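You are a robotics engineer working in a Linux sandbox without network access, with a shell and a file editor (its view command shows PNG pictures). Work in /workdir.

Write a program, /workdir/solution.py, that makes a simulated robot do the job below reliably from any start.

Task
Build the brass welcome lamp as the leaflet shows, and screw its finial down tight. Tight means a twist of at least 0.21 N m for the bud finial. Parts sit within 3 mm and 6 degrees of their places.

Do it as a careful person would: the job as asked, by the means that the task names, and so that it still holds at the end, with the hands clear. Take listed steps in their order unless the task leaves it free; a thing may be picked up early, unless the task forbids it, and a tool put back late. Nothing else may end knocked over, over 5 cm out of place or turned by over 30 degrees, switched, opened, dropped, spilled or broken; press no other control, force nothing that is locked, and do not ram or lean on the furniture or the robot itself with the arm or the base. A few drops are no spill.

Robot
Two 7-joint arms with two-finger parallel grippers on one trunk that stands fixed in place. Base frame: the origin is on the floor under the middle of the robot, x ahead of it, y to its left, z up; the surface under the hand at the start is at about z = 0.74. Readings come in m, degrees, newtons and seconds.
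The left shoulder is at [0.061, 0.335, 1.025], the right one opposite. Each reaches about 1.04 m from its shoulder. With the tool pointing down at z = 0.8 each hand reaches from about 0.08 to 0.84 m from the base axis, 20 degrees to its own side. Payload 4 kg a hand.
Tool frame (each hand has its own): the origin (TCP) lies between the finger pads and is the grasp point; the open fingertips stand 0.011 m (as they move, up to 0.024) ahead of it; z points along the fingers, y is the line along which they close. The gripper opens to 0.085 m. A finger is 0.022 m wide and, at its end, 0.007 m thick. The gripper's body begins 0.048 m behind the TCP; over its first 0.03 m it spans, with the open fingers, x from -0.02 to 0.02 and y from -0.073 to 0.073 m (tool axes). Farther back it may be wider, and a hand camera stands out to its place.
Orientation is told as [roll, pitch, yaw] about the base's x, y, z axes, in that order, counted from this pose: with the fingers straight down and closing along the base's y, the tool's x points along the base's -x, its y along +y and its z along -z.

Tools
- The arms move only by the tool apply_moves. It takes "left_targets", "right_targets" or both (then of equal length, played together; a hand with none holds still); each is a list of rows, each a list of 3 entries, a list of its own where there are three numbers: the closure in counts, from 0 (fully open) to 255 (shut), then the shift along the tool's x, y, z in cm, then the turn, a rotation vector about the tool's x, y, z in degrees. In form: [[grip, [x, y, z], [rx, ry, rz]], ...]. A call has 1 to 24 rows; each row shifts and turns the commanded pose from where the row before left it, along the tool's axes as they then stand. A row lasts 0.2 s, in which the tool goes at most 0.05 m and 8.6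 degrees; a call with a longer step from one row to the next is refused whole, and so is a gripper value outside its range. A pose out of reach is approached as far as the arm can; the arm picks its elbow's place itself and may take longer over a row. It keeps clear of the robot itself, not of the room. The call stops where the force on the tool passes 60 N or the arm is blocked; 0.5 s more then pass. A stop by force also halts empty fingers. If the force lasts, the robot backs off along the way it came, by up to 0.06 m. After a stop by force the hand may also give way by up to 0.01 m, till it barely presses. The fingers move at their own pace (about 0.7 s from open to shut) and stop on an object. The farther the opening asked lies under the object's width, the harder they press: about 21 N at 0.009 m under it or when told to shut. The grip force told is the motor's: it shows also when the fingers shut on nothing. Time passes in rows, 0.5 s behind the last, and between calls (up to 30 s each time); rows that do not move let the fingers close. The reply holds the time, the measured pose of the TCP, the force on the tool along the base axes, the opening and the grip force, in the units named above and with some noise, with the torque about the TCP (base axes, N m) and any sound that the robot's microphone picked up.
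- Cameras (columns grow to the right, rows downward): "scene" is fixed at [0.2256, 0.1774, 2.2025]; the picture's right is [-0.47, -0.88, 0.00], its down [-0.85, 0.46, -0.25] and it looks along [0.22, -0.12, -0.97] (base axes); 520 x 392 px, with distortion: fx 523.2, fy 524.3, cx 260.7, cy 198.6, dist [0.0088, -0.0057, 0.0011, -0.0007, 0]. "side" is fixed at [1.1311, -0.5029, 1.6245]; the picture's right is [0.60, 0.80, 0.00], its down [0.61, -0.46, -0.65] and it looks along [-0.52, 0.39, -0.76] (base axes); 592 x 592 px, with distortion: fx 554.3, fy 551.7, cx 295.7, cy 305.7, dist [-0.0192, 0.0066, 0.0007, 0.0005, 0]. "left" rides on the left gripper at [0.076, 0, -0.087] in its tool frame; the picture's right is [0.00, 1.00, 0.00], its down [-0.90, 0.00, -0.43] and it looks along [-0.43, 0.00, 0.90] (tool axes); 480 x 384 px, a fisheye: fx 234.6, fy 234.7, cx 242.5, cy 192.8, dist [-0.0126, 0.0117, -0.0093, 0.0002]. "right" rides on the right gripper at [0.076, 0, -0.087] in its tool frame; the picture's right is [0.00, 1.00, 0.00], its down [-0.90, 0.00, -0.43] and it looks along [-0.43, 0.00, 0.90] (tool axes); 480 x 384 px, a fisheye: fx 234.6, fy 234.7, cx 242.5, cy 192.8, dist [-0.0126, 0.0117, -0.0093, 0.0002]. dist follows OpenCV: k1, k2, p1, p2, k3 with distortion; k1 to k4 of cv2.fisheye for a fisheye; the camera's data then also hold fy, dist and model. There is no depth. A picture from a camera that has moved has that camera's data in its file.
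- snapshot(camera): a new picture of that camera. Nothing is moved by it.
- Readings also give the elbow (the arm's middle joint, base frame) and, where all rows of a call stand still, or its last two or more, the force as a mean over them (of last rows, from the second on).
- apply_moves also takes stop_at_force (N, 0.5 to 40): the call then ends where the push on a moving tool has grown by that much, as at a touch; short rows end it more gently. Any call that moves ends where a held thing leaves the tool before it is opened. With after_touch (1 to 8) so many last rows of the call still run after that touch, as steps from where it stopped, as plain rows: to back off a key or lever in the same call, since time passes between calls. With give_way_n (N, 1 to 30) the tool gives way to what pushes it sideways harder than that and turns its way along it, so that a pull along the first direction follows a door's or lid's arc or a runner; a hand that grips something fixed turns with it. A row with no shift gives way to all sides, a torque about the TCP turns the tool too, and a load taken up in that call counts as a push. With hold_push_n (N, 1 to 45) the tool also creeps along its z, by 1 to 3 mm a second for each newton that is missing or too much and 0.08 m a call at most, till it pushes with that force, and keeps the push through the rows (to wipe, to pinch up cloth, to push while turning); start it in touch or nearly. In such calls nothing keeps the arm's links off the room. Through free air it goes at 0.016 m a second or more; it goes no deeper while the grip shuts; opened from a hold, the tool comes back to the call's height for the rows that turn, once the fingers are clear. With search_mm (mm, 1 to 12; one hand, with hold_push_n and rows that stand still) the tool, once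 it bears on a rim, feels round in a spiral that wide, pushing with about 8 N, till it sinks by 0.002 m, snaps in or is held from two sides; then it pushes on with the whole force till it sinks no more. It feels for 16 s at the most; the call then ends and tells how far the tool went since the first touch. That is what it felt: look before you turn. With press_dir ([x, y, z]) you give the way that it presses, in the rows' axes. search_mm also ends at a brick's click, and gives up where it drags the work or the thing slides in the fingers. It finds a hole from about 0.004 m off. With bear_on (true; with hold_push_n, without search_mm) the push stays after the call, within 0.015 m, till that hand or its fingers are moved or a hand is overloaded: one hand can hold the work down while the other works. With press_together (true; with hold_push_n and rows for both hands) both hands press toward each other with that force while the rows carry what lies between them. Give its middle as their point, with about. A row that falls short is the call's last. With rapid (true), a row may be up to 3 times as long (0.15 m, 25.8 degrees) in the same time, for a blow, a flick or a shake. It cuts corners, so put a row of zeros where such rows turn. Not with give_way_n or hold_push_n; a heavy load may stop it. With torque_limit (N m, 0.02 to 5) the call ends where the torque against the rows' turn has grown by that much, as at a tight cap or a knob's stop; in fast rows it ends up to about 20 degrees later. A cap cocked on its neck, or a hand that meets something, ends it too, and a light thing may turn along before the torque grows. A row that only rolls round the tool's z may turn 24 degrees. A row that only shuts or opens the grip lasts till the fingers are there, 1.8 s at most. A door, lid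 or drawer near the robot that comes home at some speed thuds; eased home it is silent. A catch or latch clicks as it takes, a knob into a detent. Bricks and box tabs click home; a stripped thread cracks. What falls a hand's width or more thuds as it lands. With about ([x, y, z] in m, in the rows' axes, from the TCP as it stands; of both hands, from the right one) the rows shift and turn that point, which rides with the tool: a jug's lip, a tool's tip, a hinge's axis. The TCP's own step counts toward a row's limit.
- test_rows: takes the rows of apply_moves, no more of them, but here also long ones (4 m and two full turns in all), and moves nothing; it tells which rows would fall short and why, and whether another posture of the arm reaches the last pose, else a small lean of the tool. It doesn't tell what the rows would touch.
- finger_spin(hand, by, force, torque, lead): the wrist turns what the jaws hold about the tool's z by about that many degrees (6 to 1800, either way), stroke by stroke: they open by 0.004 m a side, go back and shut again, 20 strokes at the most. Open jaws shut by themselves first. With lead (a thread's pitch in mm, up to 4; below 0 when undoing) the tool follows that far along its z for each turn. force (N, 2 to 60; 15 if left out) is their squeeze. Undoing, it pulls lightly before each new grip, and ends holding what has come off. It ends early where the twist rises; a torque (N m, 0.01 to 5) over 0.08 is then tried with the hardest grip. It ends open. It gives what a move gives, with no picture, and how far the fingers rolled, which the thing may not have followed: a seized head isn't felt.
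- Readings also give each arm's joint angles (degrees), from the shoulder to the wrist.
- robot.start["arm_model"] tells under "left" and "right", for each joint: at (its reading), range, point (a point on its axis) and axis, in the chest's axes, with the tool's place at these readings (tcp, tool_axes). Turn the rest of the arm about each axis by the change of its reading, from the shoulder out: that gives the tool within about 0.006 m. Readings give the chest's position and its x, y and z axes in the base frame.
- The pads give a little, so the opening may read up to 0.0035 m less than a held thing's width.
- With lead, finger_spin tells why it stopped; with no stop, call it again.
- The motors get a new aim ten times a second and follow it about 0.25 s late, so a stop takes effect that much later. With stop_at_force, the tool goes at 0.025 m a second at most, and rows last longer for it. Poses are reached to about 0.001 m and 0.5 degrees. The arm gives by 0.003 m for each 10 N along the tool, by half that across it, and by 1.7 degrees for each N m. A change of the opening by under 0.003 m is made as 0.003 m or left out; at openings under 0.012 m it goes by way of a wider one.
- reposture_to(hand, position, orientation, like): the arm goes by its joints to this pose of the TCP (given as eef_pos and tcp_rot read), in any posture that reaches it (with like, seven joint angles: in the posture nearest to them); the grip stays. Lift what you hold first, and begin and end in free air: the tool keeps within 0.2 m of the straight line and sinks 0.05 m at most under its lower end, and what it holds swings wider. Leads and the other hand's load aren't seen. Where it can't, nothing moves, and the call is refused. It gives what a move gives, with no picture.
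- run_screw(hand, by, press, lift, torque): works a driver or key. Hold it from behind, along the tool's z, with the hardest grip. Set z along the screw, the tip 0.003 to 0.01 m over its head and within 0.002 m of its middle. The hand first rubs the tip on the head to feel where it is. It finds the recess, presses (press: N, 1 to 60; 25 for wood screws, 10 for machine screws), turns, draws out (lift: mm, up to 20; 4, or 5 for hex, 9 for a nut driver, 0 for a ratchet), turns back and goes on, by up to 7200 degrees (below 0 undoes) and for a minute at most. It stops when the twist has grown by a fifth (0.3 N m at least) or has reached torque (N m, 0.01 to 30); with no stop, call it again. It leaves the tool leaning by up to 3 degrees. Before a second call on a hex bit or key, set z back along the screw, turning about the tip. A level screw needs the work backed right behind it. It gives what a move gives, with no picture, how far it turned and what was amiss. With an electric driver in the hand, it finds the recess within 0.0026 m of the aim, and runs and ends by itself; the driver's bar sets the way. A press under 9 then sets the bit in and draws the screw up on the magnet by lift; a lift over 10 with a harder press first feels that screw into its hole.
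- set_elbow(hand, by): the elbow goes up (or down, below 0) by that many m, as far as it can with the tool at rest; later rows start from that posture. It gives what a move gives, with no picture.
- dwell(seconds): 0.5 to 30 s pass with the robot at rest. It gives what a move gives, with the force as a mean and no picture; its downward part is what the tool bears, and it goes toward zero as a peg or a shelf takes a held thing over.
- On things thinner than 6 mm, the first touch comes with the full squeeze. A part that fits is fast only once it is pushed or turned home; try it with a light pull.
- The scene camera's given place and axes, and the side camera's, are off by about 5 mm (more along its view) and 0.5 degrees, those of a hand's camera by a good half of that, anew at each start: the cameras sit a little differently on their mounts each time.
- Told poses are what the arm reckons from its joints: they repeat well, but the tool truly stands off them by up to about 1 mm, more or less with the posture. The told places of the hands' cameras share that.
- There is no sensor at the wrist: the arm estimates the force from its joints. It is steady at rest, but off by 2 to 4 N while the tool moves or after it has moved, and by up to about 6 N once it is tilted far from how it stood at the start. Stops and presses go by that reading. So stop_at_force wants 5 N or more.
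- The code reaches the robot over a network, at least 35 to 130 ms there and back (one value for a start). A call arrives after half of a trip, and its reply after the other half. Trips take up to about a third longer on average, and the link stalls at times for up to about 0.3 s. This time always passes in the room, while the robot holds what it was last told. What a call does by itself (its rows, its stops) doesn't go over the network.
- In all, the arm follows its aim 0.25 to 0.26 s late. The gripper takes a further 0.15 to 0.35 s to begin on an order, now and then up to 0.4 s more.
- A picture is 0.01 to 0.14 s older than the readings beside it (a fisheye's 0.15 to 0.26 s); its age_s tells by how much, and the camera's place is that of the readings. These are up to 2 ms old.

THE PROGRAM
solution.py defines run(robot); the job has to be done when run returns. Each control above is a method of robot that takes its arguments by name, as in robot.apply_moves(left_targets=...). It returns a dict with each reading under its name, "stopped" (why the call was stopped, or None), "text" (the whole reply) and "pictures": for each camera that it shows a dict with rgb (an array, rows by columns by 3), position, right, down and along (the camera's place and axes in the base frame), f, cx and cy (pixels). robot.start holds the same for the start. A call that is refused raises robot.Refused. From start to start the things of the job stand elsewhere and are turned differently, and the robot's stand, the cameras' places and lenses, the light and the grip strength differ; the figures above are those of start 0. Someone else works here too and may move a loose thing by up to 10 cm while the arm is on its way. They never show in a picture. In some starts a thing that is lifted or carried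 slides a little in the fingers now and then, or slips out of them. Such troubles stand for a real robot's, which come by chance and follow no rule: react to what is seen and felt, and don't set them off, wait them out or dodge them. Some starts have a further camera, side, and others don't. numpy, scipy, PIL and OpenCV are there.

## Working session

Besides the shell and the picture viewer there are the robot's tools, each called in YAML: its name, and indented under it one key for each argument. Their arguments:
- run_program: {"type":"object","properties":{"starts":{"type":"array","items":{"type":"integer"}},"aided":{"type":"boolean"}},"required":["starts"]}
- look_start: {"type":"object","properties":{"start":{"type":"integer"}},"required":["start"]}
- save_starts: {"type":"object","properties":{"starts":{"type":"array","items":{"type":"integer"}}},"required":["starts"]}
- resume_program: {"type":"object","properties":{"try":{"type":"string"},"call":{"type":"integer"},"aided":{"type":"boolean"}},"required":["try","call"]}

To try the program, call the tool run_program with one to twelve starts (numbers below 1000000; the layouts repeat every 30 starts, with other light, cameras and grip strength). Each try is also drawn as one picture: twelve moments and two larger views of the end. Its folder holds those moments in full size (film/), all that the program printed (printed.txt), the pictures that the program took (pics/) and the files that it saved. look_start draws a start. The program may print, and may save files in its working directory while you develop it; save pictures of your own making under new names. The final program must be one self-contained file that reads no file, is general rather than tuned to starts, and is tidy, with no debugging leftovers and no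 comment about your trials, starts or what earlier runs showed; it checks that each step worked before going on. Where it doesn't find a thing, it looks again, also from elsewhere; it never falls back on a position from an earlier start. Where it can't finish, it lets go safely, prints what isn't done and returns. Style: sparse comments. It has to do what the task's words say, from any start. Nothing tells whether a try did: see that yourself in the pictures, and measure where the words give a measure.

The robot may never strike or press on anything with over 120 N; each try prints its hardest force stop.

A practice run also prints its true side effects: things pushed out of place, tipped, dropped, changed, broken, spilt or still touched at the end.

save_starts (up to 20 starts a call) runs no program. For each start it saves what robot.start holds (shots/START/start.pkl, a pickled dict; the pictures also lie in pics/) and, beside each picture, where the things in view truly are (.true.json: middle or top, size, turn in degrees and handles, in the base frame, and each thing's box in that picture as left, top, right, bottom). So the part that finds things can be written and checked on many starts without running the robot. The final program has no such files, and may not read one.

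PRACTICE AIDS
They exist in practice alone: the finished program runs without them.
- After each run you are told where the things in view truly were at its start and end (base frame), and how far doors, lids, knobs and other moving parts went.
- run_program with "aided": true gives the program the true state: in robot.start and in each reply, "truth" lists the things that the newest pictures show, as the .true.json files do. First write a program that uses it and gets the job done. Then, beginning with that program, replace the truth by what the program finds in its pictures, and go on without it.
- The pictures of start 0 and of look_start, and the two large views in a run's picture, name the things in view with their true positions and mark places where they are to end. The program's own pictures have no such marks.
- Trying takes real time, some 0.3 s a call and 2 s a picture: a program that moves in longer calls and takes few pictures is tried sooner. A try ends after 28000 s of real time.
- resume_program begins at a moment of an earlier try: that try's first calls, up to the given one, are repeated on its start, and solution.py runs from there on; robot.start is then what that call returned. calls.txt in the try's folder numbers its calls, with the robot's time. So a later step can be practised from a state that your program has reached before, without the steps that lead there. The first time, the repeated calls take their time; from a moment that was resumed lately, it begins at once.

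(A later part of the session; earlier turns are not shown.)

```bash
cd /workdir && cat src/a_geometry.py src/b_shapes.py src/z_devlog.py build.py st.py rep.py
```

```text
"""Builds the brass welcome lamp. Lengths are in mm, angles in degrees, poses are 4x4 matrices."""
import collections
import copy
import functools
import itertools
import math

import cv2
import numpy as np
from scipy import ndimage
from scipy.linalg import block_diag
from scipy.spatial import cKDTree
from scipy.spatial.transform import Rotation

TABLE = 740.0
X, Y, Z = np.eye(3)


# ---------------------------------------------------------------- geometry

def shift(*offset):
    pose = np.eye(4)
    pose[:3, 3] = np.ravel(offset)
    return pose


def turn(axis, angle):
    pose = np.eye(4)
    pose[:3, :3] = cv2.Rodrigues(np.asarray(axis, float) * math.radians(angle))[0]
    return pose


def inverse(pose):
    back = np.eye(4)
    back[:3, :3] = pose[:3, :3].T
    back[:3, 3] = -pose[:3, :3].T @ pose[:3, 3]
    return back


def carry(pose, points):
    return np.asarray(points) @ pose[:3, :3].T + pose[:3, 3]


def uncarry(pose, points):
    return (np.asarray(points) - pose[:3, 3]) @ pose[:3, :3]


def length(vectors):
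    return np.sqrt(np.einsum('...i,...i', vectors, vectors))


def unit(vectors):
    return vectors / (length(vectors)[..., None] + 1e-12)


def heading(vector):
    return math.degrees(math.atan2(vector[1], vector[0]))


def wrap(angle, period=360.0):
    return (angle + period / 2) % period - period / 2


def angle_between(a, b):
    return math.degrees(math.acos(np.clip(unit(a) @ unit(b), -1, 1)))


def rotation_of(pose):
    return np.degrees(Rotation.from_matrix(pose[:3, :3]).as_rotvec())


def nudged(pose, step, pivot):
    """The pose shifted by step[:3] and turned by step[3:] about the pivot, in the outer axes."""
    return shift(pivot + step[:3]) @ turn(step[3:], 1) @ shift(-pivot) @ pose


def step_between(old, new, centre):
    return np.r_[carry(new, centre) - carry(old, centre), rotation_of(new @ inverse(old))]


def box_distance(points, low, high):
    gap = np.maximum(low - points, points - high)
    return length(np.maximum(gap, 0)) + np.minimum(gap.max(-1), 0)



def lattice(low, high, spacing):
    axes = [np.linspace(a, b, int((b - a) / spacing) + 2) for a, b in zip(low, high)]
    return np.stack(np.meshgrid(*axes), -1).reshape(-1, len(axes))


def between(start, end, step=25.0, winding=0):
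    """Poses on the straight way to the end; the turn is split into a tilt and a twist about the vertical."""
    axes, change = shift(-start[:3, 3]) @ start, end @ inverse(start)
    _, _, z, w = Rotation.from_matrix(change[:3, :3]).as_quat()
    twist = wrap(2 * math.degrees(math.atan2(z, w)))
    tilt = rotation_of(turn(Z, -twist) @ change)
    twist -= math.copysign(360, twist) * winding
    way = end[:3, 3] - start[:3, 3]
    count = math.ceil(max(length(way) / step, math.hypot(twist, length(tilt)) / min(8.0, step), 0.1))
    return [shift(start[:3, 3] + share * way) @ turn(Z, share * twist) @ turn(tilt, share) @ axes
            for share in np.arange(1, count + 1) / count]

# ---------------------------------------------------------------- shapes of the things

class Outline:
    """A closed anticlockwise polygon with a table of signed distances to it."""
    CELL, RIM = 0.25, 10.0

    def __init__(self, corners):
        self.corners = np.array(corners, float)
        self.low = self.corners.min(0) - self.RIM
        self.high = self.corners.max(0) + self.RIM
        axes = [np.arange(a, b + 2 * self.CELL, self.CELL) for a, b in zip(self.low, self.high)]
        grid = np.stack(np.meshgrid(*axes, indexing='ij'), -1)
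        nearest, inside = np.full(grid.shape[:2], 1e9), np.zeros(grid.shape[:2], bool)
        for a, b in zip(self.corners, np.roll(self.corners, -1, 0)):
            side, offset = b - a, grid - a
            if max(abs(a[0]), abs(b[0])) > 0.02:
                part = np.clip(offset @ side / (side @ side), 0, 1)
                nearest = np.minimum(nearest, length(offset - part[..., None] * side))
            if side[1]:
                crosses = (a[1] > grid[..., 1]) != (b[1] > grid[..., 1])
                inside ^= crosses & (offset[..., 0] < offset[..., 1] * side[0] / side[1])
        self.table = np.where(inside, -nearest, nearest).astype(np.float32)

    def distance(self, u, v):
        cu, cv = np.clip(u, self.low[0], self.high[0]), np.clip(v, self.low[1], self.high[1])
        i = ((cu - self.low[0]) / self.CELL + 0.5).astype(int)
        j = ((cv - self.low[1]) / self.CELL + 0.5).astype(int)
        return self.table[i, j] + np.hypot(u - cu, v - cv)


class Turned:
    """A body of revolution about z; a corner's third number is the depth of the lobes there."""

    def __init__(self, profile, lobes=0, x=0.0):
        self.profile = np.array([(*corner, 0)[:3] for corner in profile], float)
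        self.lobes, self.x = lobes, x
        self.outline = Outline(self.profile[:, :2])

    def distance(self, points):
        x, y = points[..., 0] - self.x, points[..., 1]
        radius = np.hypot(x, y)
        if self.lobes:
            plain = self.profile[self.profile[:, 2] == 0, 0].max()
            outer, _, depth = self.profile[self.profile[:, 0].argmax()]
            radius = radius - np.cos(self.lobes * np.arctan2(y, x)) * np.interp(radius, (plain, outer), (0, depth))
        return self.outline.distance(radius, points[..., 2])

    def rings(self, count):
        angle = np.arange(count) * 2 * np.pi / count
        radius = self.profile[:, :1] + self.profile[:, 2:] * np.cos(self.lobes * angle)
        height = np.broadcast_to(self.profile[:, 1:2], radius.shape)
        return np.stack([self.x + radius * np.cos(angle), radius * np.sin(angle), height], -1)

    def edges(self):
        """Both ends of each mesh edge and the normals of the two faces that meet in it."""
        grid = self.rings(96 if self.profile[:, 0].max() > 35 else 48)
        onward, around = np.roll(grid, -1, 0), np.roll(grid, -1, 1)
        normal = unit(np.cross(around - onward, np.roll(around, -1, 0) - grid))
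        both = ([grid, around, np.roll(normal, 1, 0), normal], [onward, grid, np.roll(normal, 1, 1), normal])
        edges = np.concatenate([np.stack(part, 2).reshape(-1, 4, 3) for part in both])
        return edges[np.hypot(edges[:, :2, 0] - self.x, edges[:, :2, 1]).max(1) > 0.1]


class Slab:
    """A polygon in x and z drawn out along y."""

    def __init__(self, corners, width, y=0.0):
        self.outline, self.width, self.y = Outline(corners), width, y

    def distance(self, points):
        flat = self.outline.distance(points[..., 0], points[..., 2])
        across = np.abs(points[..., 1] - self.y) - self.width / 2
        return np.hypot(np.maximum(flat, 0), np.maximum(across, 0)) + np.minimum(np.maximum(flat, across), 0)

    def edges(self):
        corner = np.insert(self.outline.corners, 1, self.y, 1)
        onward, half = np.roll(corner, -1, 0), Y * self.width / 2
        normal = unit(np.cross(Y, onward - corner))
        face = np.broadcast_to(Y, normal.shape)
        parts = ([corner + half, onward + half, normal, face], [onward - half, corner - half, normal, -face],
                 [corner - half, corner + half, np.roll(normal, 1, 0), normal])
        return np.concatenate([np.stack(part, 1) for part in parts])


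class Shape:
    """Solids, the ways they rest on a table (roll, pitch), and the turn about z that changes nothing."""

    def __init__(self, name, solids, rests=((0, 0),), period=0.0, marks=()):
        self.name, self.solids, self.period = name, solids, period
        edges = np.concatenate([solid.edges() for solid in solids])
        edges = np.concatenate([edges, np.reshape(marks, (-1, 4, 3))])
        pieces = np.ceil(length(edges[:, 1] - edges[:, 0]) / 2.6).astype(int)
        share = np.concatenate([(np.arange(n) + 0.5) / n for n in pieces])[:, None]
        edges, pieces = np.repeat(edges, pieces, 0), np.repeat(pieces, pieces)
        points = edges[:, 0] + share * (edges[:, 1] - edges[:, 0])
        bare = self.distance(points) > -0.3
        self.points, self.faces = points[bare], edges[bare, 2:]
        self.along = ((edges[:, 1] - edges[:, 0]) / pieces[:, None])[bare]
        self.sharp = np.einsum('ni,ni->n', self.faces[:, 0], self.faces[:, 1]) < 0.55
        self.brass = (np.hypot(*self.points[:, :2].T) > BORE + 0.5) | (period == 360)
        self.low, self.high = self.points.min(0), self.points.max(0)
        self.centre = (self.low + self.high) / 2
        self.radius = length(self.points - self.centre).max()
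        self.skin = self.sample_skin(max(3.0, self.radius / 35))
        self.rests = [self.lying(turn(Y, pitch) @ turn(X, roll)) for roll, pitch in rests]

    def distance(self, points):
        return np.min([solid.distance(points) for solid in self.solids], 0)

    def sample_skin(self, spacing):
        grid = lattice(self.low, self.high, spacing)
        points = np.concatenate([self.points, grid[np.abs(self.distance(grid) + 0.7) < 1.0]])
        return points[np.unique(np.floor(points / spacing), axis=0, return_index=True)[1]]

    def lying(self, tilt):
        """The pose with that tilt whose lowest point is at height 0 and whose centre is over the origin."""
        centre = carry(tilt, self.centre)
        return shift(-centre[0], -centre[1], -carry(tilt, self.points)[:, 2].min()) @ tilt


def sleeve(profile, lobes=0):
    return Turned([(BORE, 0), *profile, (BORE, profile[-1][1])], lobes)


def slot_rims():
    corners = [(SLOT_AT + a * SLOT_LENGTH / 2, b * SLOT_WIDTH / 2, HUB_DECK)
               for a, b in ((-1, -1), (1, -1), (1, 1), (-1, 1))]
    rims = [carry(turn(Z, angle), corners) for angle in range(0, 360, 60)]
    return [(a, b, Z, unit(np.cross(Z, b - a))) for rim in rims for a, b in zip(rim, np.roll(rim, -1, 0))]


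AXIS = 0.01
BORE = 4.5
ROD_RADIUS, ROD_TOP, FOOT_DECK = 4.0, 236.0, 28.0
HUB_DECK, SLOT_AT, SLOT_LENGTH, SLOT_WIDTH = 17.5, 26.5, 15.0, 7.6
TENON_HEIGHT, TENON_DEPTH, ARM_WIDTH = 20.6, 13.5, 6.6
PEG_AT, PAD_TOP = 62.2, 28.0
FLIPPED = ((0, 0), (0, 180))

FOOT = Shape('foot', [
    Turned([(AXIS, 0), (65.7, 0), (65.7, 4.8), (58.5, 7.9), (57.5, 15), (25, 22.7), (25, FOOT_DECK), (AXIS, FOOT_DECK)]),
    Turned([(AXIS, 20), (ROD_RADIUS, 20), (ROD_RADIUS, ROD_TOP - 1), (3, ROD_TOP), (AXIS, ROD_TOP)])])
BELL = Shape('bell sleeve', [sleeve([(22.5, 0), (22.8, 8.4), (16.6, 14.5), (11.6, 27.2), (14.6, 31), (14.8, 35)])],
             FLIPPED + ((0, 107),))
LARGE_DISH = Shape('large dish', [sleeve([(13, 0), (47, 0.8), (60, 4.3), (70.5, 11.2, 2.9), (68.9, 11.5, 2.9), (58, 7),
                                          (44, 3.5), (13, 3), (13, 18)], 16)], FLIPPED, 22.5)
BALL = Shape('ball sleeve', [sleeve([(13, 0), (13, 4), (10.1, 6), (19.2, 13.6), (19.2, 26.4), (10.1, 34), (13, 36),
                                     (13, 40)])], ((0, 0), (0, 90)))
HUB = Shape('hub', [sleeve([(37, 0), (37, 2), (39, 7), (39, 14), (37.7, HUB_DECK), (13.8, HUB_DECK), (13.8, 25)])],
            FLIPPED + ((0, 90),), 60, slot_rims())
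CAP = Shape('hub cap', [sleeve([(31.3, 0), (31.5, 7.6), (17.5, 10.8), (13.8, 14)])], FLIPPED)
SPOOL = Shape('spool sleeve', [sleeve([(14, 0), (14, 4), (9, 7.2), (9, 19.4), (11.7, 21), (11.7, 24.6), (9, 26.2),
                                       (9, 38.4), (14, 41.6), (14, 45.6)])], ((0, 0), (0, 90)))
SMALL_DISH = Shape('small dish', [sleeve([(13, 0), (31, 1.5), (40.5, 7), (44.3, 14.6, 2.1), (43, 14.8, 2.1), (38, 9),
                                          (28, 4.5), (13, 3.5), (13, 19.7)], 6)], FLIPPED, 60)
FINIAL = Shape('finial', [Turned([(4, 0), (14, 0), (14, 3.2), (10.8, 3.4), (16.1, 12), (15.8, 22.8), (4, 37.5),
                                  (0.7, 48), (AXIS, 48), (AXIS, 14), (4, 14)])], ((0, 0), (0, 90), (0, 127)))
CUP = Shape('oil cup', [Turned([(3.7, 0), (10.8, 0), (10.8, 2.5), (7.8, 5.5), (8.5, 9.8), (18, 15.4), (19.4, 26),
                                (17.7, 26), (16.5, 17), (8, 14), (AXIS, 14), (AXIS, 11), (3.7, 11)])],
            FLIPPED + ((0, 60),))
ARM = Shape('arm', [
    Slab([(-6.8, 0), (6.8, 0), (6.8, TENON_DEPTH), (12.6, TENON_DEPTH), (26.4, 21.6), (31.6, 23.4), (58, 17.9),
          (58, 26), (39, 32), (29.4, 33.3), (25.9, 31.8), (13, 20.6), (-6.8, 20.6)], ARM_WIDTH),
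    Turned([(AXIS, 16.3), (5.5, 16.5), (10.2, 23), (11, PAD_TOP), (2.6, PAD_TOP), (2.4, 36), (1.5, 37), (AXIS, 37)],
           x=PEG_AT)], ((0, 16), (90, -6), (-90, -6)), 360)
RACK = Shape('rack', [Slab([(-50, 0), (50, 0), (50, 6), (44, 6), (44, 23), (28, 24), (28, 6), (-16.5, 6), (-16.5, 20),
                            (-50, 20)], 240)], period=360)
LEAFLET = Shape('leaflet', [Slab([(0, 0), (190, 0), (165, 258), (157, 258)], 424)], period=360)
PAD = [(-11, -40), (11, -40), (11, 7), (9.8, 9.7), (7, 10.9), (-7, 10.9), (-9.8, 9.7), (-11, 7)]
PAD_BACK = [(-7.5, -40), (7.5, -40), (7.5, 2), (-7.5, 2)]
FINGERS = Shape('open fingers', [Slab(corners, width, side * y) for side in (-1, 1)
                                 for corners, width, y in ((PAD, 6.6, 45.95), (PAD_BACK, 10, 50.8))])
KIT = {FOOT: 1, BELL: 1, LARGE_DISH: 1, BALL: 1, HUB: 1, ARM: 6, CAP: 1, SPOOL: 1, SMALL_DISH: 1, FINIAL: 1, CUP: 6}

#DEVFILE
import pickle, time, sys
LOG = open('log.txt', 'w')
VIEWS, FITS = [], []
np.set_printoptions(precision=1, suppress=True, linewidth=200)
def note(*a):
    print(*a, file=LOG); LOG.flush()
CALLS = [0, 0]
MAX_SETBACKS = 4
Camera.size = np.array([480, 384])
def note_call(hand, control, arguments):
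    CALLS[0] += 1
    r = hand.readings; rows = arguments.get(hand.name + '_targets', [])
    opts = {k: v for k, v in arguments.items() if k not in ('hand', 'camera', hand.name + '_targets', 'position', 'orientation', 'like')}
    q = np.array(hand.reading('joint angles')) * [-hand.side, 1, hand.side, 1, hand.side, 1, hand.side]; mine = hand.posture(hand.pose)
    extra = ' | '.join(l for l in r['text'].split('\n') if l.strip() and not l.startswith(('left', 'right', 'chest', 'time', 'truth', 'stopped in row')) and 'centre' not in l)[:700] if control not in ('snapshot',) else ''
    stopped = (r['stopped'] or '').replace('the force on the tool changed by as much as was asked', 'TOUCH').split('; the commanded')[0].replace('stopped in ', '')
    dq = '' if mine is None or np.abs(q - mine).max() < 12 else 'q %s %s' % (q.round().astype(int), mine.round().astype(int))
    note(' .%d' % CALLS[0], hand.name[0], control[:4], len(rows), opts or '', 't%.0f' % r['time'], hand.pose[:3, 3], 'F', np.array(hand.reading('ft_force')), 'w%.1f' % hand.opening, 'M', np.array(hand.reading('moment')).round(2).tolist(), dq, stopped, extra)
def note_view(view):
    view.number = CALLS[0]; VIEWS.append(view)
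def note_fit(tag, thing, views, others, score, before, keep=None):
    d = step_between(before, thing.pose, np.zeros(3))
    note('fit', len(FITS), tag, getattr(thing.shape, 'name', ''), 'score %.2f' % score, 'at', thing.pose[:3, 3], 'moved', d, 'doubt', getattr(thing, 'doubt', np.zeros(6))[:3].round(2).tolist())
    FITS.append(dict(tag=tag, shape=thing.shape.name, pose=thing.pose, before=before, spread=thing.spread, score=score, local=bool(np.allclose(views[0].tool, np.eye(4))), views=[v.number for v in views], others=[(o.shape.name, o.pose) for o in others if hasattr(o.shape, 'name')]))
def note_save(job):
    V = {v.number: dict(rgb=v.rgb, hand=[h.name for h in job.hands if h.camera is v.camera][0], tool=v.tool, opening=2 * v.fingers.lows[0, 1], held=v.held and (v.held.shape.name, v.held.pose)) for v in VIEWS}
    for v in V.values(): v['rgb'] = cv2.imencode('.png', v['rgb'])[1]
    pickle.dump(dict(views=V, fits=FITS, cameras={h.name: vars(h.camera) for h in job.hands}), open('dump.pkl', 'wb'))
    pickle.dump(STATES, open('states.pkl', 'wb'))
STATES = {}
SHAPES = {s.name: s for s in (*KIT, RACK, LEAFLET)}
def note_state(job, step):
    pack = lambda things: [(t.shape.name, t.pose, t.spread) for t in things]
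    note('STEP', step, 'call', CALLS[0], 'cpu %.0f' % time.process_time(), 'clock %.0f' % (time.time() - T0))
    STATES[CALLS[0]] = copy.deepcopy(dict(step=step, things={k: pack(getattr(job, k)) for k in ('furniture', 'loose', 'lamp')},
        rest={k: v for k, v in vars(job).items() if k not in ('furniture', 'loose', 'lamp', 'robot', 'hands')},
        hands=[dict({k: v for k, v in vars(h).items() if k not in ('robot', 'camera', 'readings', 'held', 'grip')}, camera=vars(h.camera), held=h.held and pack([h.held])[0], grip=h.grip and tuple(h.grip)) for h in job.hands]))
T0 = time.time()
def restore(robot, state, call):
    job = Job.__new__(Job); job.robot = robot; job.unsure, job.prepared = False, True; vars(job).update(state['rest']); job.hands = []; CALLS[0] = call
    for k, things in state['things'].items(): setattr(job, k, [Thing(SHAPES[n], p, s) for n, p, s in things])
    for h in state['hands']:
        hand = Hand.__new__(Hand); vars(hand).update(h); hand.robot, hand.readings = robot, robot.start
        hand.held = h['held'] and Thing(SHAPES[h['held'][0]], *h['held'][1:]); hand.grip = h.get('grip') and Grip(*h['grip']); hand.way_out = h.get('way_out')
        hand.camera = Camera.__new__(Camera); vars(hand.camera).update(h['camera']); job.hands.append(hand)
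    readings = robot.dwell(seconds=0.5); CALLS[0] += 1
    for hand in job.hands: hand.readings = readings
    return job
import glob,sys,re
final='final' in sys.argv
out=''
for f in sorted(glob.glob('/workdir/src/*.py')):
    s=open(f).read()
    if final:
        if s.startswith('#DEVFILE'): continue
        s=''.join(l for l in s.splitlines(True) if '#DEV' not in l)
    out+=s+('' if s.endswith('\n\n') else '\n')
for extra in sys.argv[1:]:
    if extra.endswith('.py'): out+=open(extra).read()
if 'resume' in sys.argv:
    import pickle,base64,zlib
    run,call=sys.argv[sys.argv.index('resume')+1:][:2]; call=int(call)
    st=pickle.load(open(f'/workdir/runs/{run}/states.pkl','rb'))[call]
    out=out.replace('    job = Job(robot)\n','    job = restore(robot, STATE, %d)\n'%call)
    out+='\nimport base64, zlib\nSTATE = pickle.loads(zlib.decompress(base64.b64decode(%r)))\n'%base64.b64encode(zlib.compress(pickle.dumps(st)))
out=re.sub(r'\n{4,}','\n\n\n',out).rstrip()+'\n'
open('/workdir/solution.py','w').write(out); compile(out,'solution.py','exec'); print(len(out.splitlines()),'lines')
from dev import *
import dev as _d; exec(open("/workdir/src/z_devlog.py").read().replace("LOG = open(\x27log.txt\x27, \x27w\x27)","LOG = sys.stdout"),vars(_d)); from dev import *
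class FakeRobot:
    def __init__(s,hands):
        s.start={'time':0,'text':'','stopped':None}
        for h in hands:
            n=h['name']; s.start.update({n+'_eef_pos':h['home'][:3,3]/1000,n+'_tcp_rot':[0,0,180],n+'_width':0.0853})
    def dwell(s,**k): return s.start
def job_at(run,call):
    st=pickle.load(open(f'/workdir/runs/{run}/states.pkl','rb'))[call]
    return restore(FakeRobot(st['hands']),st,call)
"""python3 rep.py NNN : digest of a batch"""
import sys,glob,re,numpy as np
for d in sorted(g for a in sys.argv[1:] for g in glob.glob(f'/workdir/runs/{a}*')):
    try: L=open(d+'/log.txt').read().split('\n')
    except FileNotFoundError: print(d,'no log'); continue
    out=[]; step=''; last=''
    for l in L:
        if l.startswith('STEP'): step=l[5:].split(' call')[0]; call=l.split('call ')[1].split()[0]; last=l
        elif l.startswith('survey'):
            n=l.count("', ")-l[l.index(')] ['):].count("', ") if ')] [' in l else 0; out.append(f'survey{n}')
        elif l.startswith(('SETBACK','TROUBLE')): out.append(f'\n   [{call}] {step}: {l[:110]}')
        elif l.startswith('SET ASIDE'): out.append('aside:'+l[10:].split(' [')[0])
        elif l.startswith('HAND OVER'): out.append('HANDOVER')
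        elif l.startswith('TWIST'): v=[float(x) for x in l.split()[1:]]; out.append('twist%.2f'%(v[1]-(v[0]+v[2])/2))
        elif l.startswith('peck') and not l.startswith('peck 0 0'): out.append(f'peck({step}@{call})')
        elif l.startswith('PLACED'):
            v=np.array([float(x) for x in l[l.index('[')+1:l.index(']')].split()])
            if np.linalg.norm(v[:3])>2.2 or np.linalg.norm(v[3:])>3: out.append(f'OFF({step}@{call} {v})')
    print(d.split('/')[-1],'placed',sum(l.startswith('PLACED') for l in L),last[last.find('cpu'):],'|',' '.join(out))
```

```bash
cd /workdir && cat src/c_vision.py src/d_survey.py
```

```text
# ---------------------------------------------------------------- the hand's own shape

FULL_OPENING = 85.3


def tip_depth(opening):
    return math.sqrt(57.15 ** 2 - (opening / 2 - 5.35) ** 2) - 32.4


class Gripper:
    """The hand as boxes in the tool frame, each with the room that it should be given."""

    def __init__(self, opening):
        tip, side = tip_depth(opening), opening / 2
        paired = [((-11, side, tip - 38), (11, side + 7.5, tip), 0),
                  ((-9, side + 3, tip - 38), (9, side + 14, tip - 5), 0),
                  ((-18, side + 2, tip - 52), (18, side + 17, tip - 33), 1),
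                  ((-18, 8, -70), (18, side * 0.3 + 62, tip - 44), 1)]
        boxes = paired + [((a, -e, c), (d, -b, f), room) for (a, b, c), (d, e, f), room in paired]
        boxes += [((-20, -45, -100), (20, 45, -48), 2), ((-38, -38, -170), (38, 38, -80), 2),
                  ((-54, -16, -118), (-30, 16, -82), 2), ((-46, -46, -330), (46, 46, -140), 6),
                  ((38, -46, -172), (82, 46, -138), 5), ((38, -16, -140), (99, 16, -92), 3),
                  ((64, -16, -100), (92, 16, -82), 3)]
        self.lows, self.highs, self.room = (np.array(column, float) for column in zip(*boxes))
        self.corners = np.array([list(itertools.product(*zip(*box))) for box in zip(self.lows, self.highs)])
        self.centre, self.radius = np.array([0, 0, -150.0]), 200.0

    def distance(self, points):
        return box_distance(points[..., None, :], self.lows, self.highs).min(-1)

    def skin(self):
        points = np.concatenate([lattice(low, high, 7.0) for low, high in zip(self.lows, self.highs)])
        return points[self.distance(points) > -0.5]

    def hides(self, points, eye, margin):
        """Which of these tool frame points lie behind the fingers, seen from the eye."""
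        reach = 1 / (points - eye + 1e-9)[:, None]
        a, b = (self.lows[:9] - margin - eye) * reach, (self.highs[:9] + margin - eye) * reach
        enters, leaves = np.minimum(a, b).max(-1), np.maximum(a, b).min(-1)
        return ((enters < leaves) & (enters < 1) & (leaves > 0)).any(1)


def gripper(opening, known={}):
    key = round(2 * opening) / 2
    if key not in known:
        known[key] = Gripper(key)
    return known[key]


# ---------------------------------------------------------------- pictures

BRASS_HUE = 0.155


def colour_maps(rgb):
    """How yellow and how red each pixel is, whatever its brightness."""
    smooth = cv2.GaussianBlur(np.asarray(rgb, np.float32), (0, 0), 0.8)
    total = smooth.sum(-1) + 20
    return smooth @ np.float32([-0.24, 1, -0.76]) / total, (smooth[..., 0] - smooth[..., 2]) / total


class Camera:
    """A hand's camera: its place in the tool frame as told and as calibrated, and how it renders colours."""

    def __init__(self, picture, tool):
        pose = shift(np.array(picture['position']) * 1000)
        left, _, right = np.linalg.svd(np.array([picture['right'], picture['down'], picture['along']]).T)
        pose[:3, :3] = left @ right
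        self.told = self.pose = inverse(tool) @ pose
        self.focal = np.array([picture['f'], picture['fy']])
        self.middle = np.array([picture['cx'], picture['cy']])
        self.distortion = np.r_[picture['dist'][::-1], 1]
        self.size = np.array(np.shape(picture['rgb'])[1::-1])
        self.table_hue, self.saturation = 0.0, 1.0

    def balance(self, pictures):
        """Learns the hues of the table and of brass from pictures that show both."""
        hues = []
        for rgb in pictures:
            hue, red = colour_maps(rgb)
            hues.append(hue[(red > 0.03) & (rgb.mean(-1) > 50)])
        hues = np.concatenate(hues)
        self.table_hue = np.median(hues)
        hues = hues - self.table_hue
        self.saturation = np.median(hues[hues > 0.65 * np.percentile(hues, 99.5)]) / BRASS_HUE


class View:
    """A fisheye picture with the tool's pose, the fingers and what they held when it was taken."""

    def __init__(self, rgb, camera, tool, fingers, held=None):
        self.rgb, self.camera, self.tool, self.fingers, self.held = rgb, camera, tool, fingers, held

    def colours(self):
        hue, red = colour_maps(self.rgb)
        return (hue - self.camera.table_hue) / self.camera.saturation, red / self.camera.saturation

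    def maps(self):
        """Brightness, yellowness, and how much each pixel looks like brass."""
        rgb = cv2.GaussianBlur(self.rgb.astype(np.float32), (0, 0), 0.55)
        brass = np.clip((self.colours[0] - 0.04) / 0.075, 0, 1)
        return np.dstack([rgb.mean(-1), rgb @ np.float32([-0.36, 1.5, -1.14]), brass]).astype(np.float32)

    @property
    def eye(self):
        return carry(self.tool, self.camera.pose[:3, 3])

    def in_tool_frame(self):
        view = copy.copy(self)
        view.maps, view.tool, view.held = self.maps, np.eye(4), None
        return view

    def project(self, points):
        camera = self.camera
        local = uncarry(self.tool @ camera.pose, points)
        aside = np.hypot(local[..., 0], local[..., 1]) + 1e-9
        angle = np.arctan2(aside, local[..., 2])
        bent = angle * np.polyval(camera.distortion, angle * angle)
        return local[..., :2] * (bent / aside)[..., None] * camera.focal + camera.middle

    def sees(self, points, margin=2.0):
        pixels = self.project(points)
        shown = ((pixels >= 3) & (pixels <= self.camera.size - 4)).all(-1)
        shown &= length(pixels - self.camera.middle) < 1.02 * self.camera.focal[0]
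        eye = self.camera.pose[:3, 3]
        if self.fingers:
            shown[shown] = ~self.fingers.hides(uncarry(self.tool, points[shown]), eye, margin)
        if self.held:
            local = uncarry(self.tool, points[shown])
            shown[shown] = ~self.held.pierced(local, unit(eye - local), -margin)
        return shown


def read(image, pixels, smooth=cv2.INTER_LINEAR):
    return cv2.remap(image, pixels.astype(np.float32), None, smooth, borderMode=cv2.BORDER_REPLICATE)


# ---------------------------------------------------------------- fitting shapes to edges

RESTING = np.array([20, 20, 0.4, 0.2, 0.2, 30])
LOOSE = np.array([20, 20, 8, 15, 15, 30.0])


class Thing:
    """A shape at a pose; spread is how far off its shift and turn may be."""

    def __init__(self, shape, pose, spread=RESTING):
        self.shape, self.pose, self.spread = shape, pose, spread

    @property
    def centre(self):
        return carry(self.pose, self.shape.centre)

    @property
    def stiffness(self):
        """How firmly a fit holds on to the present pose; a round thing never spins."""
        spin = np.r_[0, 0, 0, self.pose[:3, 2]] * (self.shape.period == 0)
        return np.diag(self.spread ** -2.0) + 100 * np.outer(spin, spin)

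    def distance(self, points):
        return self.shape.distance(uncarry(self.pose, points))

    def pierced(self, starts, ways, depth):
        """Which rays get at least that deep into the thing."""
        middle = np.einsum('ni,ni->n', self.centre - starts, ways)
        miss = length(starts + ways * middle[:, None] - self.centre)
        half = np.sqrt(np.maximum((self.shape.radius + 1) ** 2 - miss ** 2, 0))
        at, end = np.maximum(middle - half, 0), middle + half
        hit, going = np.zeros(len(starts), bool), np.flatnonzero(end > at)
        starts, ways = uncarry(self.pose, starts), ways @ self.pose[:3, :3]
        while len(going):
            steps = at[going, None] + 1.1 * np.arange(6)
            gap = self.shape.distance(starts[going, None] + ways[going, None] * steps[..., None])
            hit[going] = gap.min(1) < -depth
            at[going] = steps[:, -1] + np.maximum(gap[:, -1] * 0.8, 1.1)
            going = going[~hit[going] & (at[going] < end[going])]
        return hit


class Edges:
    """The edges of a thing that one view should show, and where the picture has them."""

    def __init__(self, thing, view, others=(), creases=True, keep=None, most=260):
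        self.thing, self.view = thing, view
        shape = thing.shape
        ways = unit(uncarry(thing.pose, view.eye) - shape.points)
        front = np.einsum('nki,ni->nk', shape.faces, ways) > 0
        contour = front[:, 0] != front[:, 1]
        chosen = contour | (creases & shape.sharp & front.all(1))
        if keep is not None:
            chosen &= keep(shape.points)
        index = np.flatnonzero(chosen)
        span = length(np.cross(shape.along[index], ways[index]))
        index = index[span > 0.3 * length(shape.along[index])]
        index = index[view.sees(carry(thing.pose, shape.points[index]), 1.5)]
        stride = len(index) // (2 * most) + 1
        index = index[::stride]
        points = carry(thing.pose, shape.points[index])
        ways = unit(view.eye - points)
        across = unit(np.cross(shape.along[index] @ thing.pose[:3, :3].T, ways))
        outward = shape.faces[index].sum(1) @ thing.pose[:3, :3].T
        across *= np.where(np.einsum('ni,ni->n', across, outward) < 0, -1, 1)[:, None]
        shown = ~thing.pierced(points + 1.5 * ways + 0.15 * unit(outward), ways, 0.2)
        for other in others:
            if other is not thing:
                shown &= ~other.pierced(points + 3 * ways, ways, -0.6)
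        self.index, points, ways, across = index[shown], points[shown], ways[shown], across[shown]
        self.across = across @ thing.pose[:3, :3]
        self.outer = (contour & shape.brass)[self.index] & ~thing.pierced(points + 1.2 * across, -ways, 0.0)
        pixels = length(np.cross(shape.along[self.index] @ thing.pose[:3, :3].T, ways)) * stride
        self.span = np.minimum(pixels * view.camera.focal[0] / length(view.eye - points), 4.0)

    def measure(self, reach, by_colour=False):
        """Sets the offset in pixels of each edge, its weight, and the pixels per mm across it."""
        pose, view = self.thing.pose, self.view
        self.points = carry(pose, self.thing.shape.points[self.index])
        across = self.across @ pose[:3, :3].T
        self.pixels = view.project(self.points)
        tangent = unit(view.project(self.points + 0.1 * self.thing.shape.along[self.index] @ pose[:3, :3].T)
                       - self.pixels)
        self.normal = np.stack([tangent[:, 1], -tangent[:, 0]], 1)
        gain = np.einsum('ni,ni->n', view.project(self.points + 0.1 * across) - self.pixels, self.normal) / 0.1
        self.normal *= np.sign(gain)[:, None]
        self.gain = across * np.abs(gain)[:, None]
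        self.offset, found = find_edges(view.maps, self.pixels, self.normal, reach, self.outer, by_colour)
        self.weight = self.span * found * (self.outer if by_colour else np.where(self.outer, 1.0, 0.6))

    def slopes(self, pivot):
        return np.hstack([self.gain, np.cross(self.points - pivot, self.gain) * math.radians(1)])

    def robust_weight(self, offset, scale):
        """Weights that ignore stray matches; a whole view is never trusted beyond about 0.3 pixels."""
        weight = self.weight * np.maximum(1 - (offset / scale) ** 2, 0) ** 2
        return weight * 25 / (25 + self.span.sum())


def find_edges(maps, pixels, normals, reach, outer, by_colour):
    if not len(pixels):
        return np.zeros(0), np.zeros(0)
    steps = np.arange(-math.ceil(2 * reach) - 2, math.ceil(2 * reach) + 3) * 0.5
    profile = read(maps, pixels[:, None] + normals[:, None] * steps[:, None], cv2.INTER_CUBIC)
    slope, steps = profile[:, 2:] - profile[:, :-2], steps[1:-1]
    if by_colour:
        response = np.maximum(-slope[..., 2], 0) * 40
    else:
        response = np.hypot(slope[..., 0], slope[..., 1])
        response *= np.where(outer[:, None] & (slope[..., 2] > 0.08), 0.3, 1)
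    inner = response[:, 1:-1]
    peak = (inner >= response[:, :-2]) & (inner > response[:, 2:])
    best = (np.sqrt(inner) * peak * np.exp(-0.5 * (steps[1:-1] / reach) ** 2)).argmax(1)
    rows = np.arange(len(pixels))
    before, top, after = (response[rows, best + k] for k in range(3))
    offset = steps[best + 1] + 0.25 * (before - after) / np.minimum(before - 2 * top + after, -1e-6)
    found = peak[rows, best] * np.clip((top - 2.5) / 6, 0, 1)
    return np.where(found > 0, offset, 0), found


def align(thing, edges, reach, prior, by_colour=False):
    """One robust least squares step of the thing's pose toward the edges found."""
    for part in edges:
        part.measure(reach, by_colour)
    pivot = thing.centre
    slopes = [part.slopes(pivot) for part in edges]
    pull = step_between(thing.pose, prior, thing.shape.centre)
    step = np.zeros(6)
    for scale in np.array([2.0, 1.3, 0.9, 0.7]) * reach:
        matrix, vector = thing.stiffness, thing.stiffness @ pull
        for part, slope in zip(edges, slopes):
            weight = part.robust_weight(part.offset - slope @ step, max(scale, 1.0))
            matrix, vector = matrix + (slope.T * weight) @ slope, vector + (slope.T * weight) @ part.offset
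        step = np.linalg.solve(matrix, vector)
    thing.pose = nudged(thing.pose, step, pivot)
    thing.doubt = np.sqrt(np.diag(np.linalg.inv(matrix)))  #DEV


def agreement(edges, tolerance, by_colour=False):
    """The share of the expected edges that the pictures show in the right place."""
    hits = expected = 0.0
    for part in edges:
        part.measure(2 * tolerance, by_colour)
        hits += part.weight @ np.exp(-0.5 * (part.offset / tolerance) ** 2)
        expected += part.span @ (part.outer if by_colour else np.where(part.outer, 1.0, 0.6))
    return hits / (expected + 10)


def fit(thing, views, others=(), coarse=(), fine=(2.5, 1.5, 1.5), keep=None):
    """Moves the thing onto its edges, first by colour alone, and tells how well they agree."""
    prior = thing.pose
    for reaches, by_colour in ((coarse, True), (fine, False)):
        for count, reach in enumerate(reaches):
            if count % 2 == 0:
                edges = [Edges(thing, view, others, not by_colour, keep) for view in views]
            align(thing, edges, reach, prior, by_colour)
    return agreement(edges, 0.8, not fine)


# ---------------------------------------------------------------- calibrating a hand's camera

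MOUNT_SPREAD = np.array([4, 4, 4, 0.3, 0.3, 0.3])


def finger_view(views):
    """One view in the tool frame that shows the open fingers, dark and grey, against the mean of all backgrounds."""
    view = views[0].in_tool_frame()
    ground = np.mean([each.maps[..., 0] * (1 + 8 * each.colours[1]) for each in views], 0)
    view.maps, view.fingers = np.dstack([ground / -60] * 3).astype(np.float32), None
    return view


def calibrate(views, things, reaches):
    """Adjusts the cameras' places on the hands and the things' poses together."""
    cameras = list(dict.fromkeys(view.camera for view in views))
    fingers = Thing(FINGERS, np.eye(4), np.full(6, 0.01))
    finger_views = [finger_view([view for view in views if view.camera is camera]) for camera in cameras]
    things = [*things, fingers]
    bodies = things + cameras
    column = {body: 6 * k + np.arange(6) for k, body in enumerate(bodies)}
    priors = [thing.pose for thing in things] + [camera.told for camera in cameras]
    centres = [thing.shape.centre for thing in things] + [np.zeros(3)] * len(cameras)
    stiffness = block_diag(*(thing.stiffness for thing in things), *[np.diag(MOUNT_SPREAD ** -2.0)] * len(cameras))
    for reach in reaches:
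        parts = [Edges(thing, view, things[:-1]) for thing in things[:-1] for view in best_views(thing, views, 7)]
        parts += [Edges(fingers, view, creases=False, keep=lambda p: p[:, 2] > -22) for view in finger_views]
        blocks = []
        for part in parts:
            part.measure(reach, part.thing is fingers)
            axes, back = part.view.tool[:3, :3], -part.slopes(part.view.eye)
            slope = np.hstack([part.slopes(part.thing.centre), back[:, :3] @ axes, back[:, 3:] @ axes])
            blocks.append((part, slope, np.r_[column[part.thing], column[part.view.camera]]))
        pull = np.concatenate([step_between(body.pose, prior, centre)
                               for body, prior, centre in zip(bodies, priors, centres)])
        step = np.zeros(len(pull))
        for scale in np.array([2.0, 1.3, 0.9, 0.7]) * reach:
            matrix, vector = stiffness.copy(), stiffness @ pull
            for part, slope, index in blocks:
                weight = part.robust_weight(part.offset - slope @ step[index], max(scale, 1.0))
                matrix[np.ix_(index, index)] += (slope.T * weight) @ slope
                vector[index] += (slope.T * weight) @ part.offset
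            step = np.linalg.solve(matrix, vector)
        for body, centre in zip(bodies, centres):
            body.pose = nudged(body.pose, step[column[body]], carry(body.pose, centre))


# ---------------------------------------------------------------- finding the things on the table

CELL = 3.0
GRID = np.stack(np.meshgrid(np.arange(250, 1060, CELL), np.arange(-690, 690, CELL), indexing='ij'), -1)
LEVELS = TABLE + np.arange(3, 48, 4)


def best_views(thing, views, count):
    views = [view for view in views if view.sees(thing.centre[None], 0)[0]]
    return sorted(views, key=lambda view: length(view.eye - thing.centre))[:count]


def is_table(view):
    hue, red = view.colours
    return (red > 0.035) & (hue < 0.03)


def is_paper(view):
    return (view.colours[1] < 0.02) & (view.maps[..., 0] > 70)


def is_wood(view):
    hue, red = view.colours
    return (red > 0.06) & (hue > 0.03) & (hue < 0.095)


def is_brass(view):
    return ndimage.binary_fill_holes(view.colours[0] > 0.09)


def votes(views, columns, levels, tests, blockers=()):
    """How many views see each column, and how many of them pass each test at each level."""
    seen, passed = np.zeros(len(columns)), np.zeros((len(tests), len(columns), len(levels)))
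    for view in views:
        index = np.flatnonzero(length(columns - view.eye[:2]) < 1.25 * (view.eye[2] - TABLE))
        for level in {levels[0], levels[-1]}:
            index = index[view.sees(np.insert(columns[index], 2, level, 1), 3.0)]
        for blocker in blockers:
            points = np.insert(columns[index], 2, levels.mean(), 1)
            index = index[~blocker.pierced(points, unit(view.eye - points), -8.0)]
        points = np.stack([np.insert(columns[index], 2, level, 1) for level in levels], 1)
        u, v = np.clip(view.project(points) + 0.5, 0, view.camera.size - 1).astype(int).transpose(2, 0, 1)
        seen[index] += 1
        for count, test in zip(passed, tests):
            count[index] += test(view)[v, u]
    return seen, passed


def largest(mask):
    labels, count = ndimage.label(mask)
    return labels == 1 + np.argmax(np.bincount(labels.ravel(), minlength=2)[1:]) if count else mask


def find_furniture(views):
    """The table's low and high corner, and the leaflet and the rack on it."""
    columns = GRID.reshape(-1, 2)
    seen, passed = votes(views, columns, TABLE + np.array([2.0, 18.0]), (is_table, is_paper, is_wood, is_brass))
    table, paper, wood, brass = (passed / np.maximum(seen, 2)[:, None]).reshape(4, *GRID.shape[:2], 2)
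    top = GRID[largest(ndimage.binary_opening(table[..., 0] > 0.5, iterations=2))]
    low, high = np.percentile(top, 0.2, 0), np.percentile(top, 99.8, 0)
    inside = ((GRID > low + 15) & (GRID < high - 15)).all(-1)
    things = []
    sheet = largest(ndimage.binary_opening(inside & (paper[..., 0] + brass[..., 0] > 0.7), iterations=2)
                    & ndimage.binary_dilation(paper[..., 0] > 0.7, iterations=3))
    if sheet.sum() * CELL ** 2 > 8000:
        points = GRID[ndimage.binary_fill_holes(sheet)]
        yaws = np.radians(np.arange(-45, 45, 0.5))
        depths = points @ np.array([np.cos(yaws), np.sin(yaws)])
        best = np.argmax((depths < np.percentile(depths, 0.2, 0) + 9).sum(0))
        pose = shift(0, 0, TABLE) @ turn(Z, math.degrees(yaws[best]))
        local = points @ pose[:2, :2]
        front = np.percentile(local[:, 0], 0.2)
        ends = np.percentile(local[local[:, 0] < front + 12, 1], (1, 99))
        things.append(Thing(LEAFLET, pose @ shift(front - 3, ends.mean(), 0)))
    board = largest(ndimage.binary_opening(inside & (wood[..., 1] + brass[..., 1] > 0.7)
                                           & ndimage.binary_closing(wood[..., 1] > 0.5, iterations=5), iterations=2))
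    if board.sum() * CELL ** 2 > 8000:
        centre, (first, second), yaw = cv2.minAreaRect(GRID[board].astype(np.float32))
        racks = [Thing(RACK, shift(*centre, TABLE) @ turn(Z, yaw + 90 * (first > second) + half)) for half in (0, 180)]
        things.append(max(racks, key=lambda rack: fit(rack, best_views(rack, views, 6), fine=(4, 2.5, 1.5))))
    return low, high, things


def footprint(shape, rest, yaw):
    cells = np.round(carry(turn(Z, yaw) @ rest, shape.skin[shape.skin[:, 2] < 50])[:, :2] / CELL).astype(int)
    half = np.abs(cells).max() + 1
    image = np.zeros((2 * half + 1,) * 2, bool)
    image[cells[:, 0] + half, cells[:, 1] + half] = True
    return ndimage.binary_fill_holes(image).astype(np.float32)


def footprints(shape, number, cache={}):
    if (shape, number) not in cache:
        upright = abs(shape.rests[number][2, 2]) > 0.99 and shape is not ARM
        yaws = np.arange(0, shape.period or 1, shape.period / 4 or 1) if upright else np.arange(0, 360, 12)
        cache[shape, number] = [(yaw, footprint(shape, shape.rests[number], yaw)) for yaw in yaws]
    return cache[shape, number]


def guesses(blob, origin, shapes):
    """Shapes and resting poses whose footprints are much like this blob or a good part of it."""
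    found, area = [], blob.sum()
    padded = np.pad(blob, 28).astype(np.float32)
    for shape in shapes:
        for number, rest in enumerate(shape.rests):
            tries = []
            for yaw, image in footprints(shape, number):
                if area > 0.45 * image.sum():
                    _, overlap, _, (j, i) = cv2.minMaxLoc(ndimage.uniform_filter(
                        cv2.matchTemplate(padded, image, cv2.TM_CCORR), 3))
                    place = origin + (np.array([i, j]) + len(image) // 2 - 28) * CELL
                    tries.append((overlap / (area + image.sum() - overlap), yaw, place))
            tries.sort(key=lambda entry: -entry[0])
            if len(tries) > 4:
                tries = tries[:1] + [entry for entry in tries if abs(wrap(entry[1] - tries[0][1])) > 100][:1]
            found += [(score, Thing(shape, shift(*place, TABLE) @ turn(Z, yaw) @ rest)) for score, yaw, place in tries]
    best = max((score for score, _ in found), default=0)
    return [thing for score, thing in sorted(found, key=lambda entry: -entry[0]) if score > 0.6 * best][:14]


def raised(thing, rack):
    """Ways in which a part could lie on or in the rack instead of flat on the table."""
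    if rack is None or rack.distance(carry(thing.pose, thing.shape.skin)).min() > -1.5:
        return [thing]
    options = []
    for pitch in (-16, 0, 14) if thing.shape is ARM else (0,):
        pose = thing.pose
        pose = nudged(pose, np.r_[0, 0, 0, unit(np.cross(Z, pose[:3, 0] + 1e-6 * X)) * pitch], thing.centre)
        points = carry(pose, thing.shape.skin)
        lift = next(up for up in np.arange(TABLE - points[:, 2].min(), 60, 1.5)
                    if rack.distance(points + up * Z).min() > -1.5)
        options.append(Thing(thing.shape, shift(lift * Z) @ pose, LOOSE))
    return options


def find_parts(views, low, high, furniture, wanted, blockers=()):
    """The loose parts that these views show; wanted tells how many of each shape there can be."""
    region = ((GRID > low - 10) & (GRID < high + 10)).all(-1)
    for thing in (*furniture, *blockers):
        if thing.shape is not RACK:
            region &= thing.distance(np.insert(GRID, 2, TABLE + 3, -1)) > 3
    seen, (brass, table) = votes(views, GRID[region], LEVELS, (is_brass, is_table), blockers)
    solid = (seen[:, None] >= 2) & (brass >= 0.7 * seen[:, None]) & (table <= 0.15 * seen[:, None])
    mask = np.zeros(GRID.shape[:2], bool)
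    mask[region] = solid.any(1)
    rack = next((thing for thing in furniture if thing.shape is RACK), None)
    ranked = []
    for _ in range(3):
        labels, _ = ndimage.label(ndimage.binary_closing(mask, np.ones((2, 2))), np.ones((3, 3)))
        for number, box in enumerate(ndimage.find_objects(labels), 1):
            blob = labels[box] == number
            if blob.sum() * CELL ** 2 < 220:
                continue
            options = [option for thing in guesses(ndimage.binary_fill_holes(blob), GRID[box][0, 0], wanted)
                       for option in raised(thing, rack)]
            near = best_views(options[0], views, 6) if options else []
            scored = [(rough_fit(thing, near, furniture), thing) for thing in options if len(near) > 1]
            scored = sorted((entry for entry in scored if entry[0] > 0.35), key=lambda entry: -entry[0])
            if scored:
                ranked.append(scored)
                blob = under(scored[0][1], GRID[box])
            mask[box] &= ~blob
    return share_out(ranked, wanted)


def rough_fit(thing, views, others):
    """How likely the thing is what the views show: by its outline, the way it lies and, for a cup, its wick."""
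    score = fit(thing, views, [other for other in others if other.shape is RACK], coarse=(5, 3, 2), fine=())
    upright = thing.pose[2, 2] > 0.9
    if thing.shape is CUP and upright:
        wick = [read(view.maps, view.project(carry(thing.pose, [[19 * Z]])))[0, 0] for view in views[:3]]
        score *= 1.3 if np.median([brass < 0.6 and light > 60 for light, _, brass in wick]) else 0.75
    return score * (1.0 if thing.shape is ARM or (thing.shape is FINIAL) != upright else 0.88)


def under(thing, columns):
    levels = np.arange(TABLE, TABLE + 60, 3.0)
    return np.min([thing.distance(np.insert(columns, 2, level, -1)) for level in levels], 0) < 7


def share_out(ranked, wanted):
    """Gives each blob its best fitting shape, the surest first, within the numbers in the kit."""
    left, parts, taken = dict(wanted), [], set()
    for score, blob, thing in sorted(((score, blob, thing) for blob, scored in enumerate(ranked)
                                      for score, thing in scored), key=lambda entry: -entry[0]):
        clear = all(length(thing.centre - part.centre) > 12 for part in parts)
        if blob not in taken and left[thing.shape] and clear and score > 0.8 * ranked[blob][0][0]:
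            taken.add(blob)
            left[thing.shape] -= 1
            thing.score = score
            parts.append(thing)
    return parts
```

```bash
cd /workdir && ls runs | tail -20; cat runs/024*/log.txt | cut -c1-420 | head -60
```

```text
011_start9
012_start2
013_start1
014_start1
015_start1
015_start4
016_start1
017_start1
018_start1
019_start1
020_start0
020_start2
020_start3
020_start4
020_start5
020_start6
021_start5
022_start5
023_start5
024_start5cat: 'runs/024*/log.txt': No such file or directory
```

```bash
cd /workdir && python3 rep.py 020; nproc; free -g | head -2
```

```text
020_start0 placed 0 cpu 140 clock 389 | survey21 aside:ball sleeve 
   [124] bell sleeve: SETBACK the arm lies where neither hand can take it survey21 
   [180] bell sleeve: SETBACK the arm lies where neither hand can take it survey21 
   [236] bell sleeve: SETBACK the arm lies where neither hand can take it survey21 
   [292] bell sleeve: SETBACK the arm lies where neither hand can take it survey21 
   [348] bell sleeve: SETBACK the arm lies where neither hand can take it
020_start2 placed 19 cpu 174 clock 1526 | survey21 aside:finial 
   [119] bell sleeve: SETBACK the bell sleeve is not where it was expected survey21 peck(arm@408) peck(arm@408) peck(arm@509) peck(arm@509) HANDOVER 
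   [709] hub cap: SETBACK the left hand lost what it held survey10 
   [833] spool sleeve: SETBACK no free way for the right hand survey9 twist0.06 twist-0.11 twist-0.07 
   [1011] finial: TROUBLE the finial does not come tight 
   [1242] oil cup: SETBACK the right hand lost what it held survey3 
   [1405] oil cup: SETBACK no free way for the left hand
020_start3 placed 20 cpu 142 clock 1427 | survey21 aside:ball sleeve 
   [121] bell sleeve: SETBACK the oil cup lies where neither hand can take it survey21 aside:arm aside:arm 
   [421] arm: SETBACK no free way for the right hand survey16 
   [510] arm: SETBACK no free way for the right hand survey16 peck(arm@640) peck(arm@640) peck(arm@699) peck(arm@749) peck(arm@749) peck(arm@849) peck(arm@849) 
   [903] hub cap: SETBACK the fingers did not shut on the hub cap survey10 aside:finial twist0.03 twist-0.07 twist0.03 
   [1139] finial: TROUBLE the finial does not come tight
020_start4 placed 8 cpu 79 clock 584 | survey21 aside:finial aside:arm 
   [287] hub: SETBACK the hub is not where it was expected survey17 
   [577] arm: SETBACK the right hand did not get through: None survey11 
   [678] arm: SETBACK the arm cannot be set down as it is held survey11 
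   [698] survey: SETBACK not all parts were seen survey11 
   [766] survey: SETBACK not all parts were seen
020_start5 placed 20 cpu 128 clock 1318 | survey21 aside:arm aside:finial peck(arm@301) peck(arm@301) peck(arm@357) peck(arm@357) HANDOVER twist0.11 twist-0.03 twist-0.04 
   [784] finial: TROUBLE the finial does not come tight 
   [889] oil cup: SETBACK no free way for the left hand survey6 
   [943] oil cup: SETBACK no free way for the left hand survey6 
   [1032] oil cup: SETBACK no free way for the left hand survey6
020_start6 placed 4 cpu 103 clock 523 | survey21 aside:arm aside:arm 
   [149] bell sleeve: SETBACK the fingers did not shut on the bell sleeve survey21 
   [409] arm: SETBACK no free way for the right hand survey16 
   [497] arm: SETBACK no free way for the right hand survey16 
   [585] arm: SETBACK no free way for the right hand survey16 
   [671] arm: SETBACK no free way for the right hand
2
               total        used        free      shared  buff/cache   available
Mem:               3           0           3           0           0           3
```

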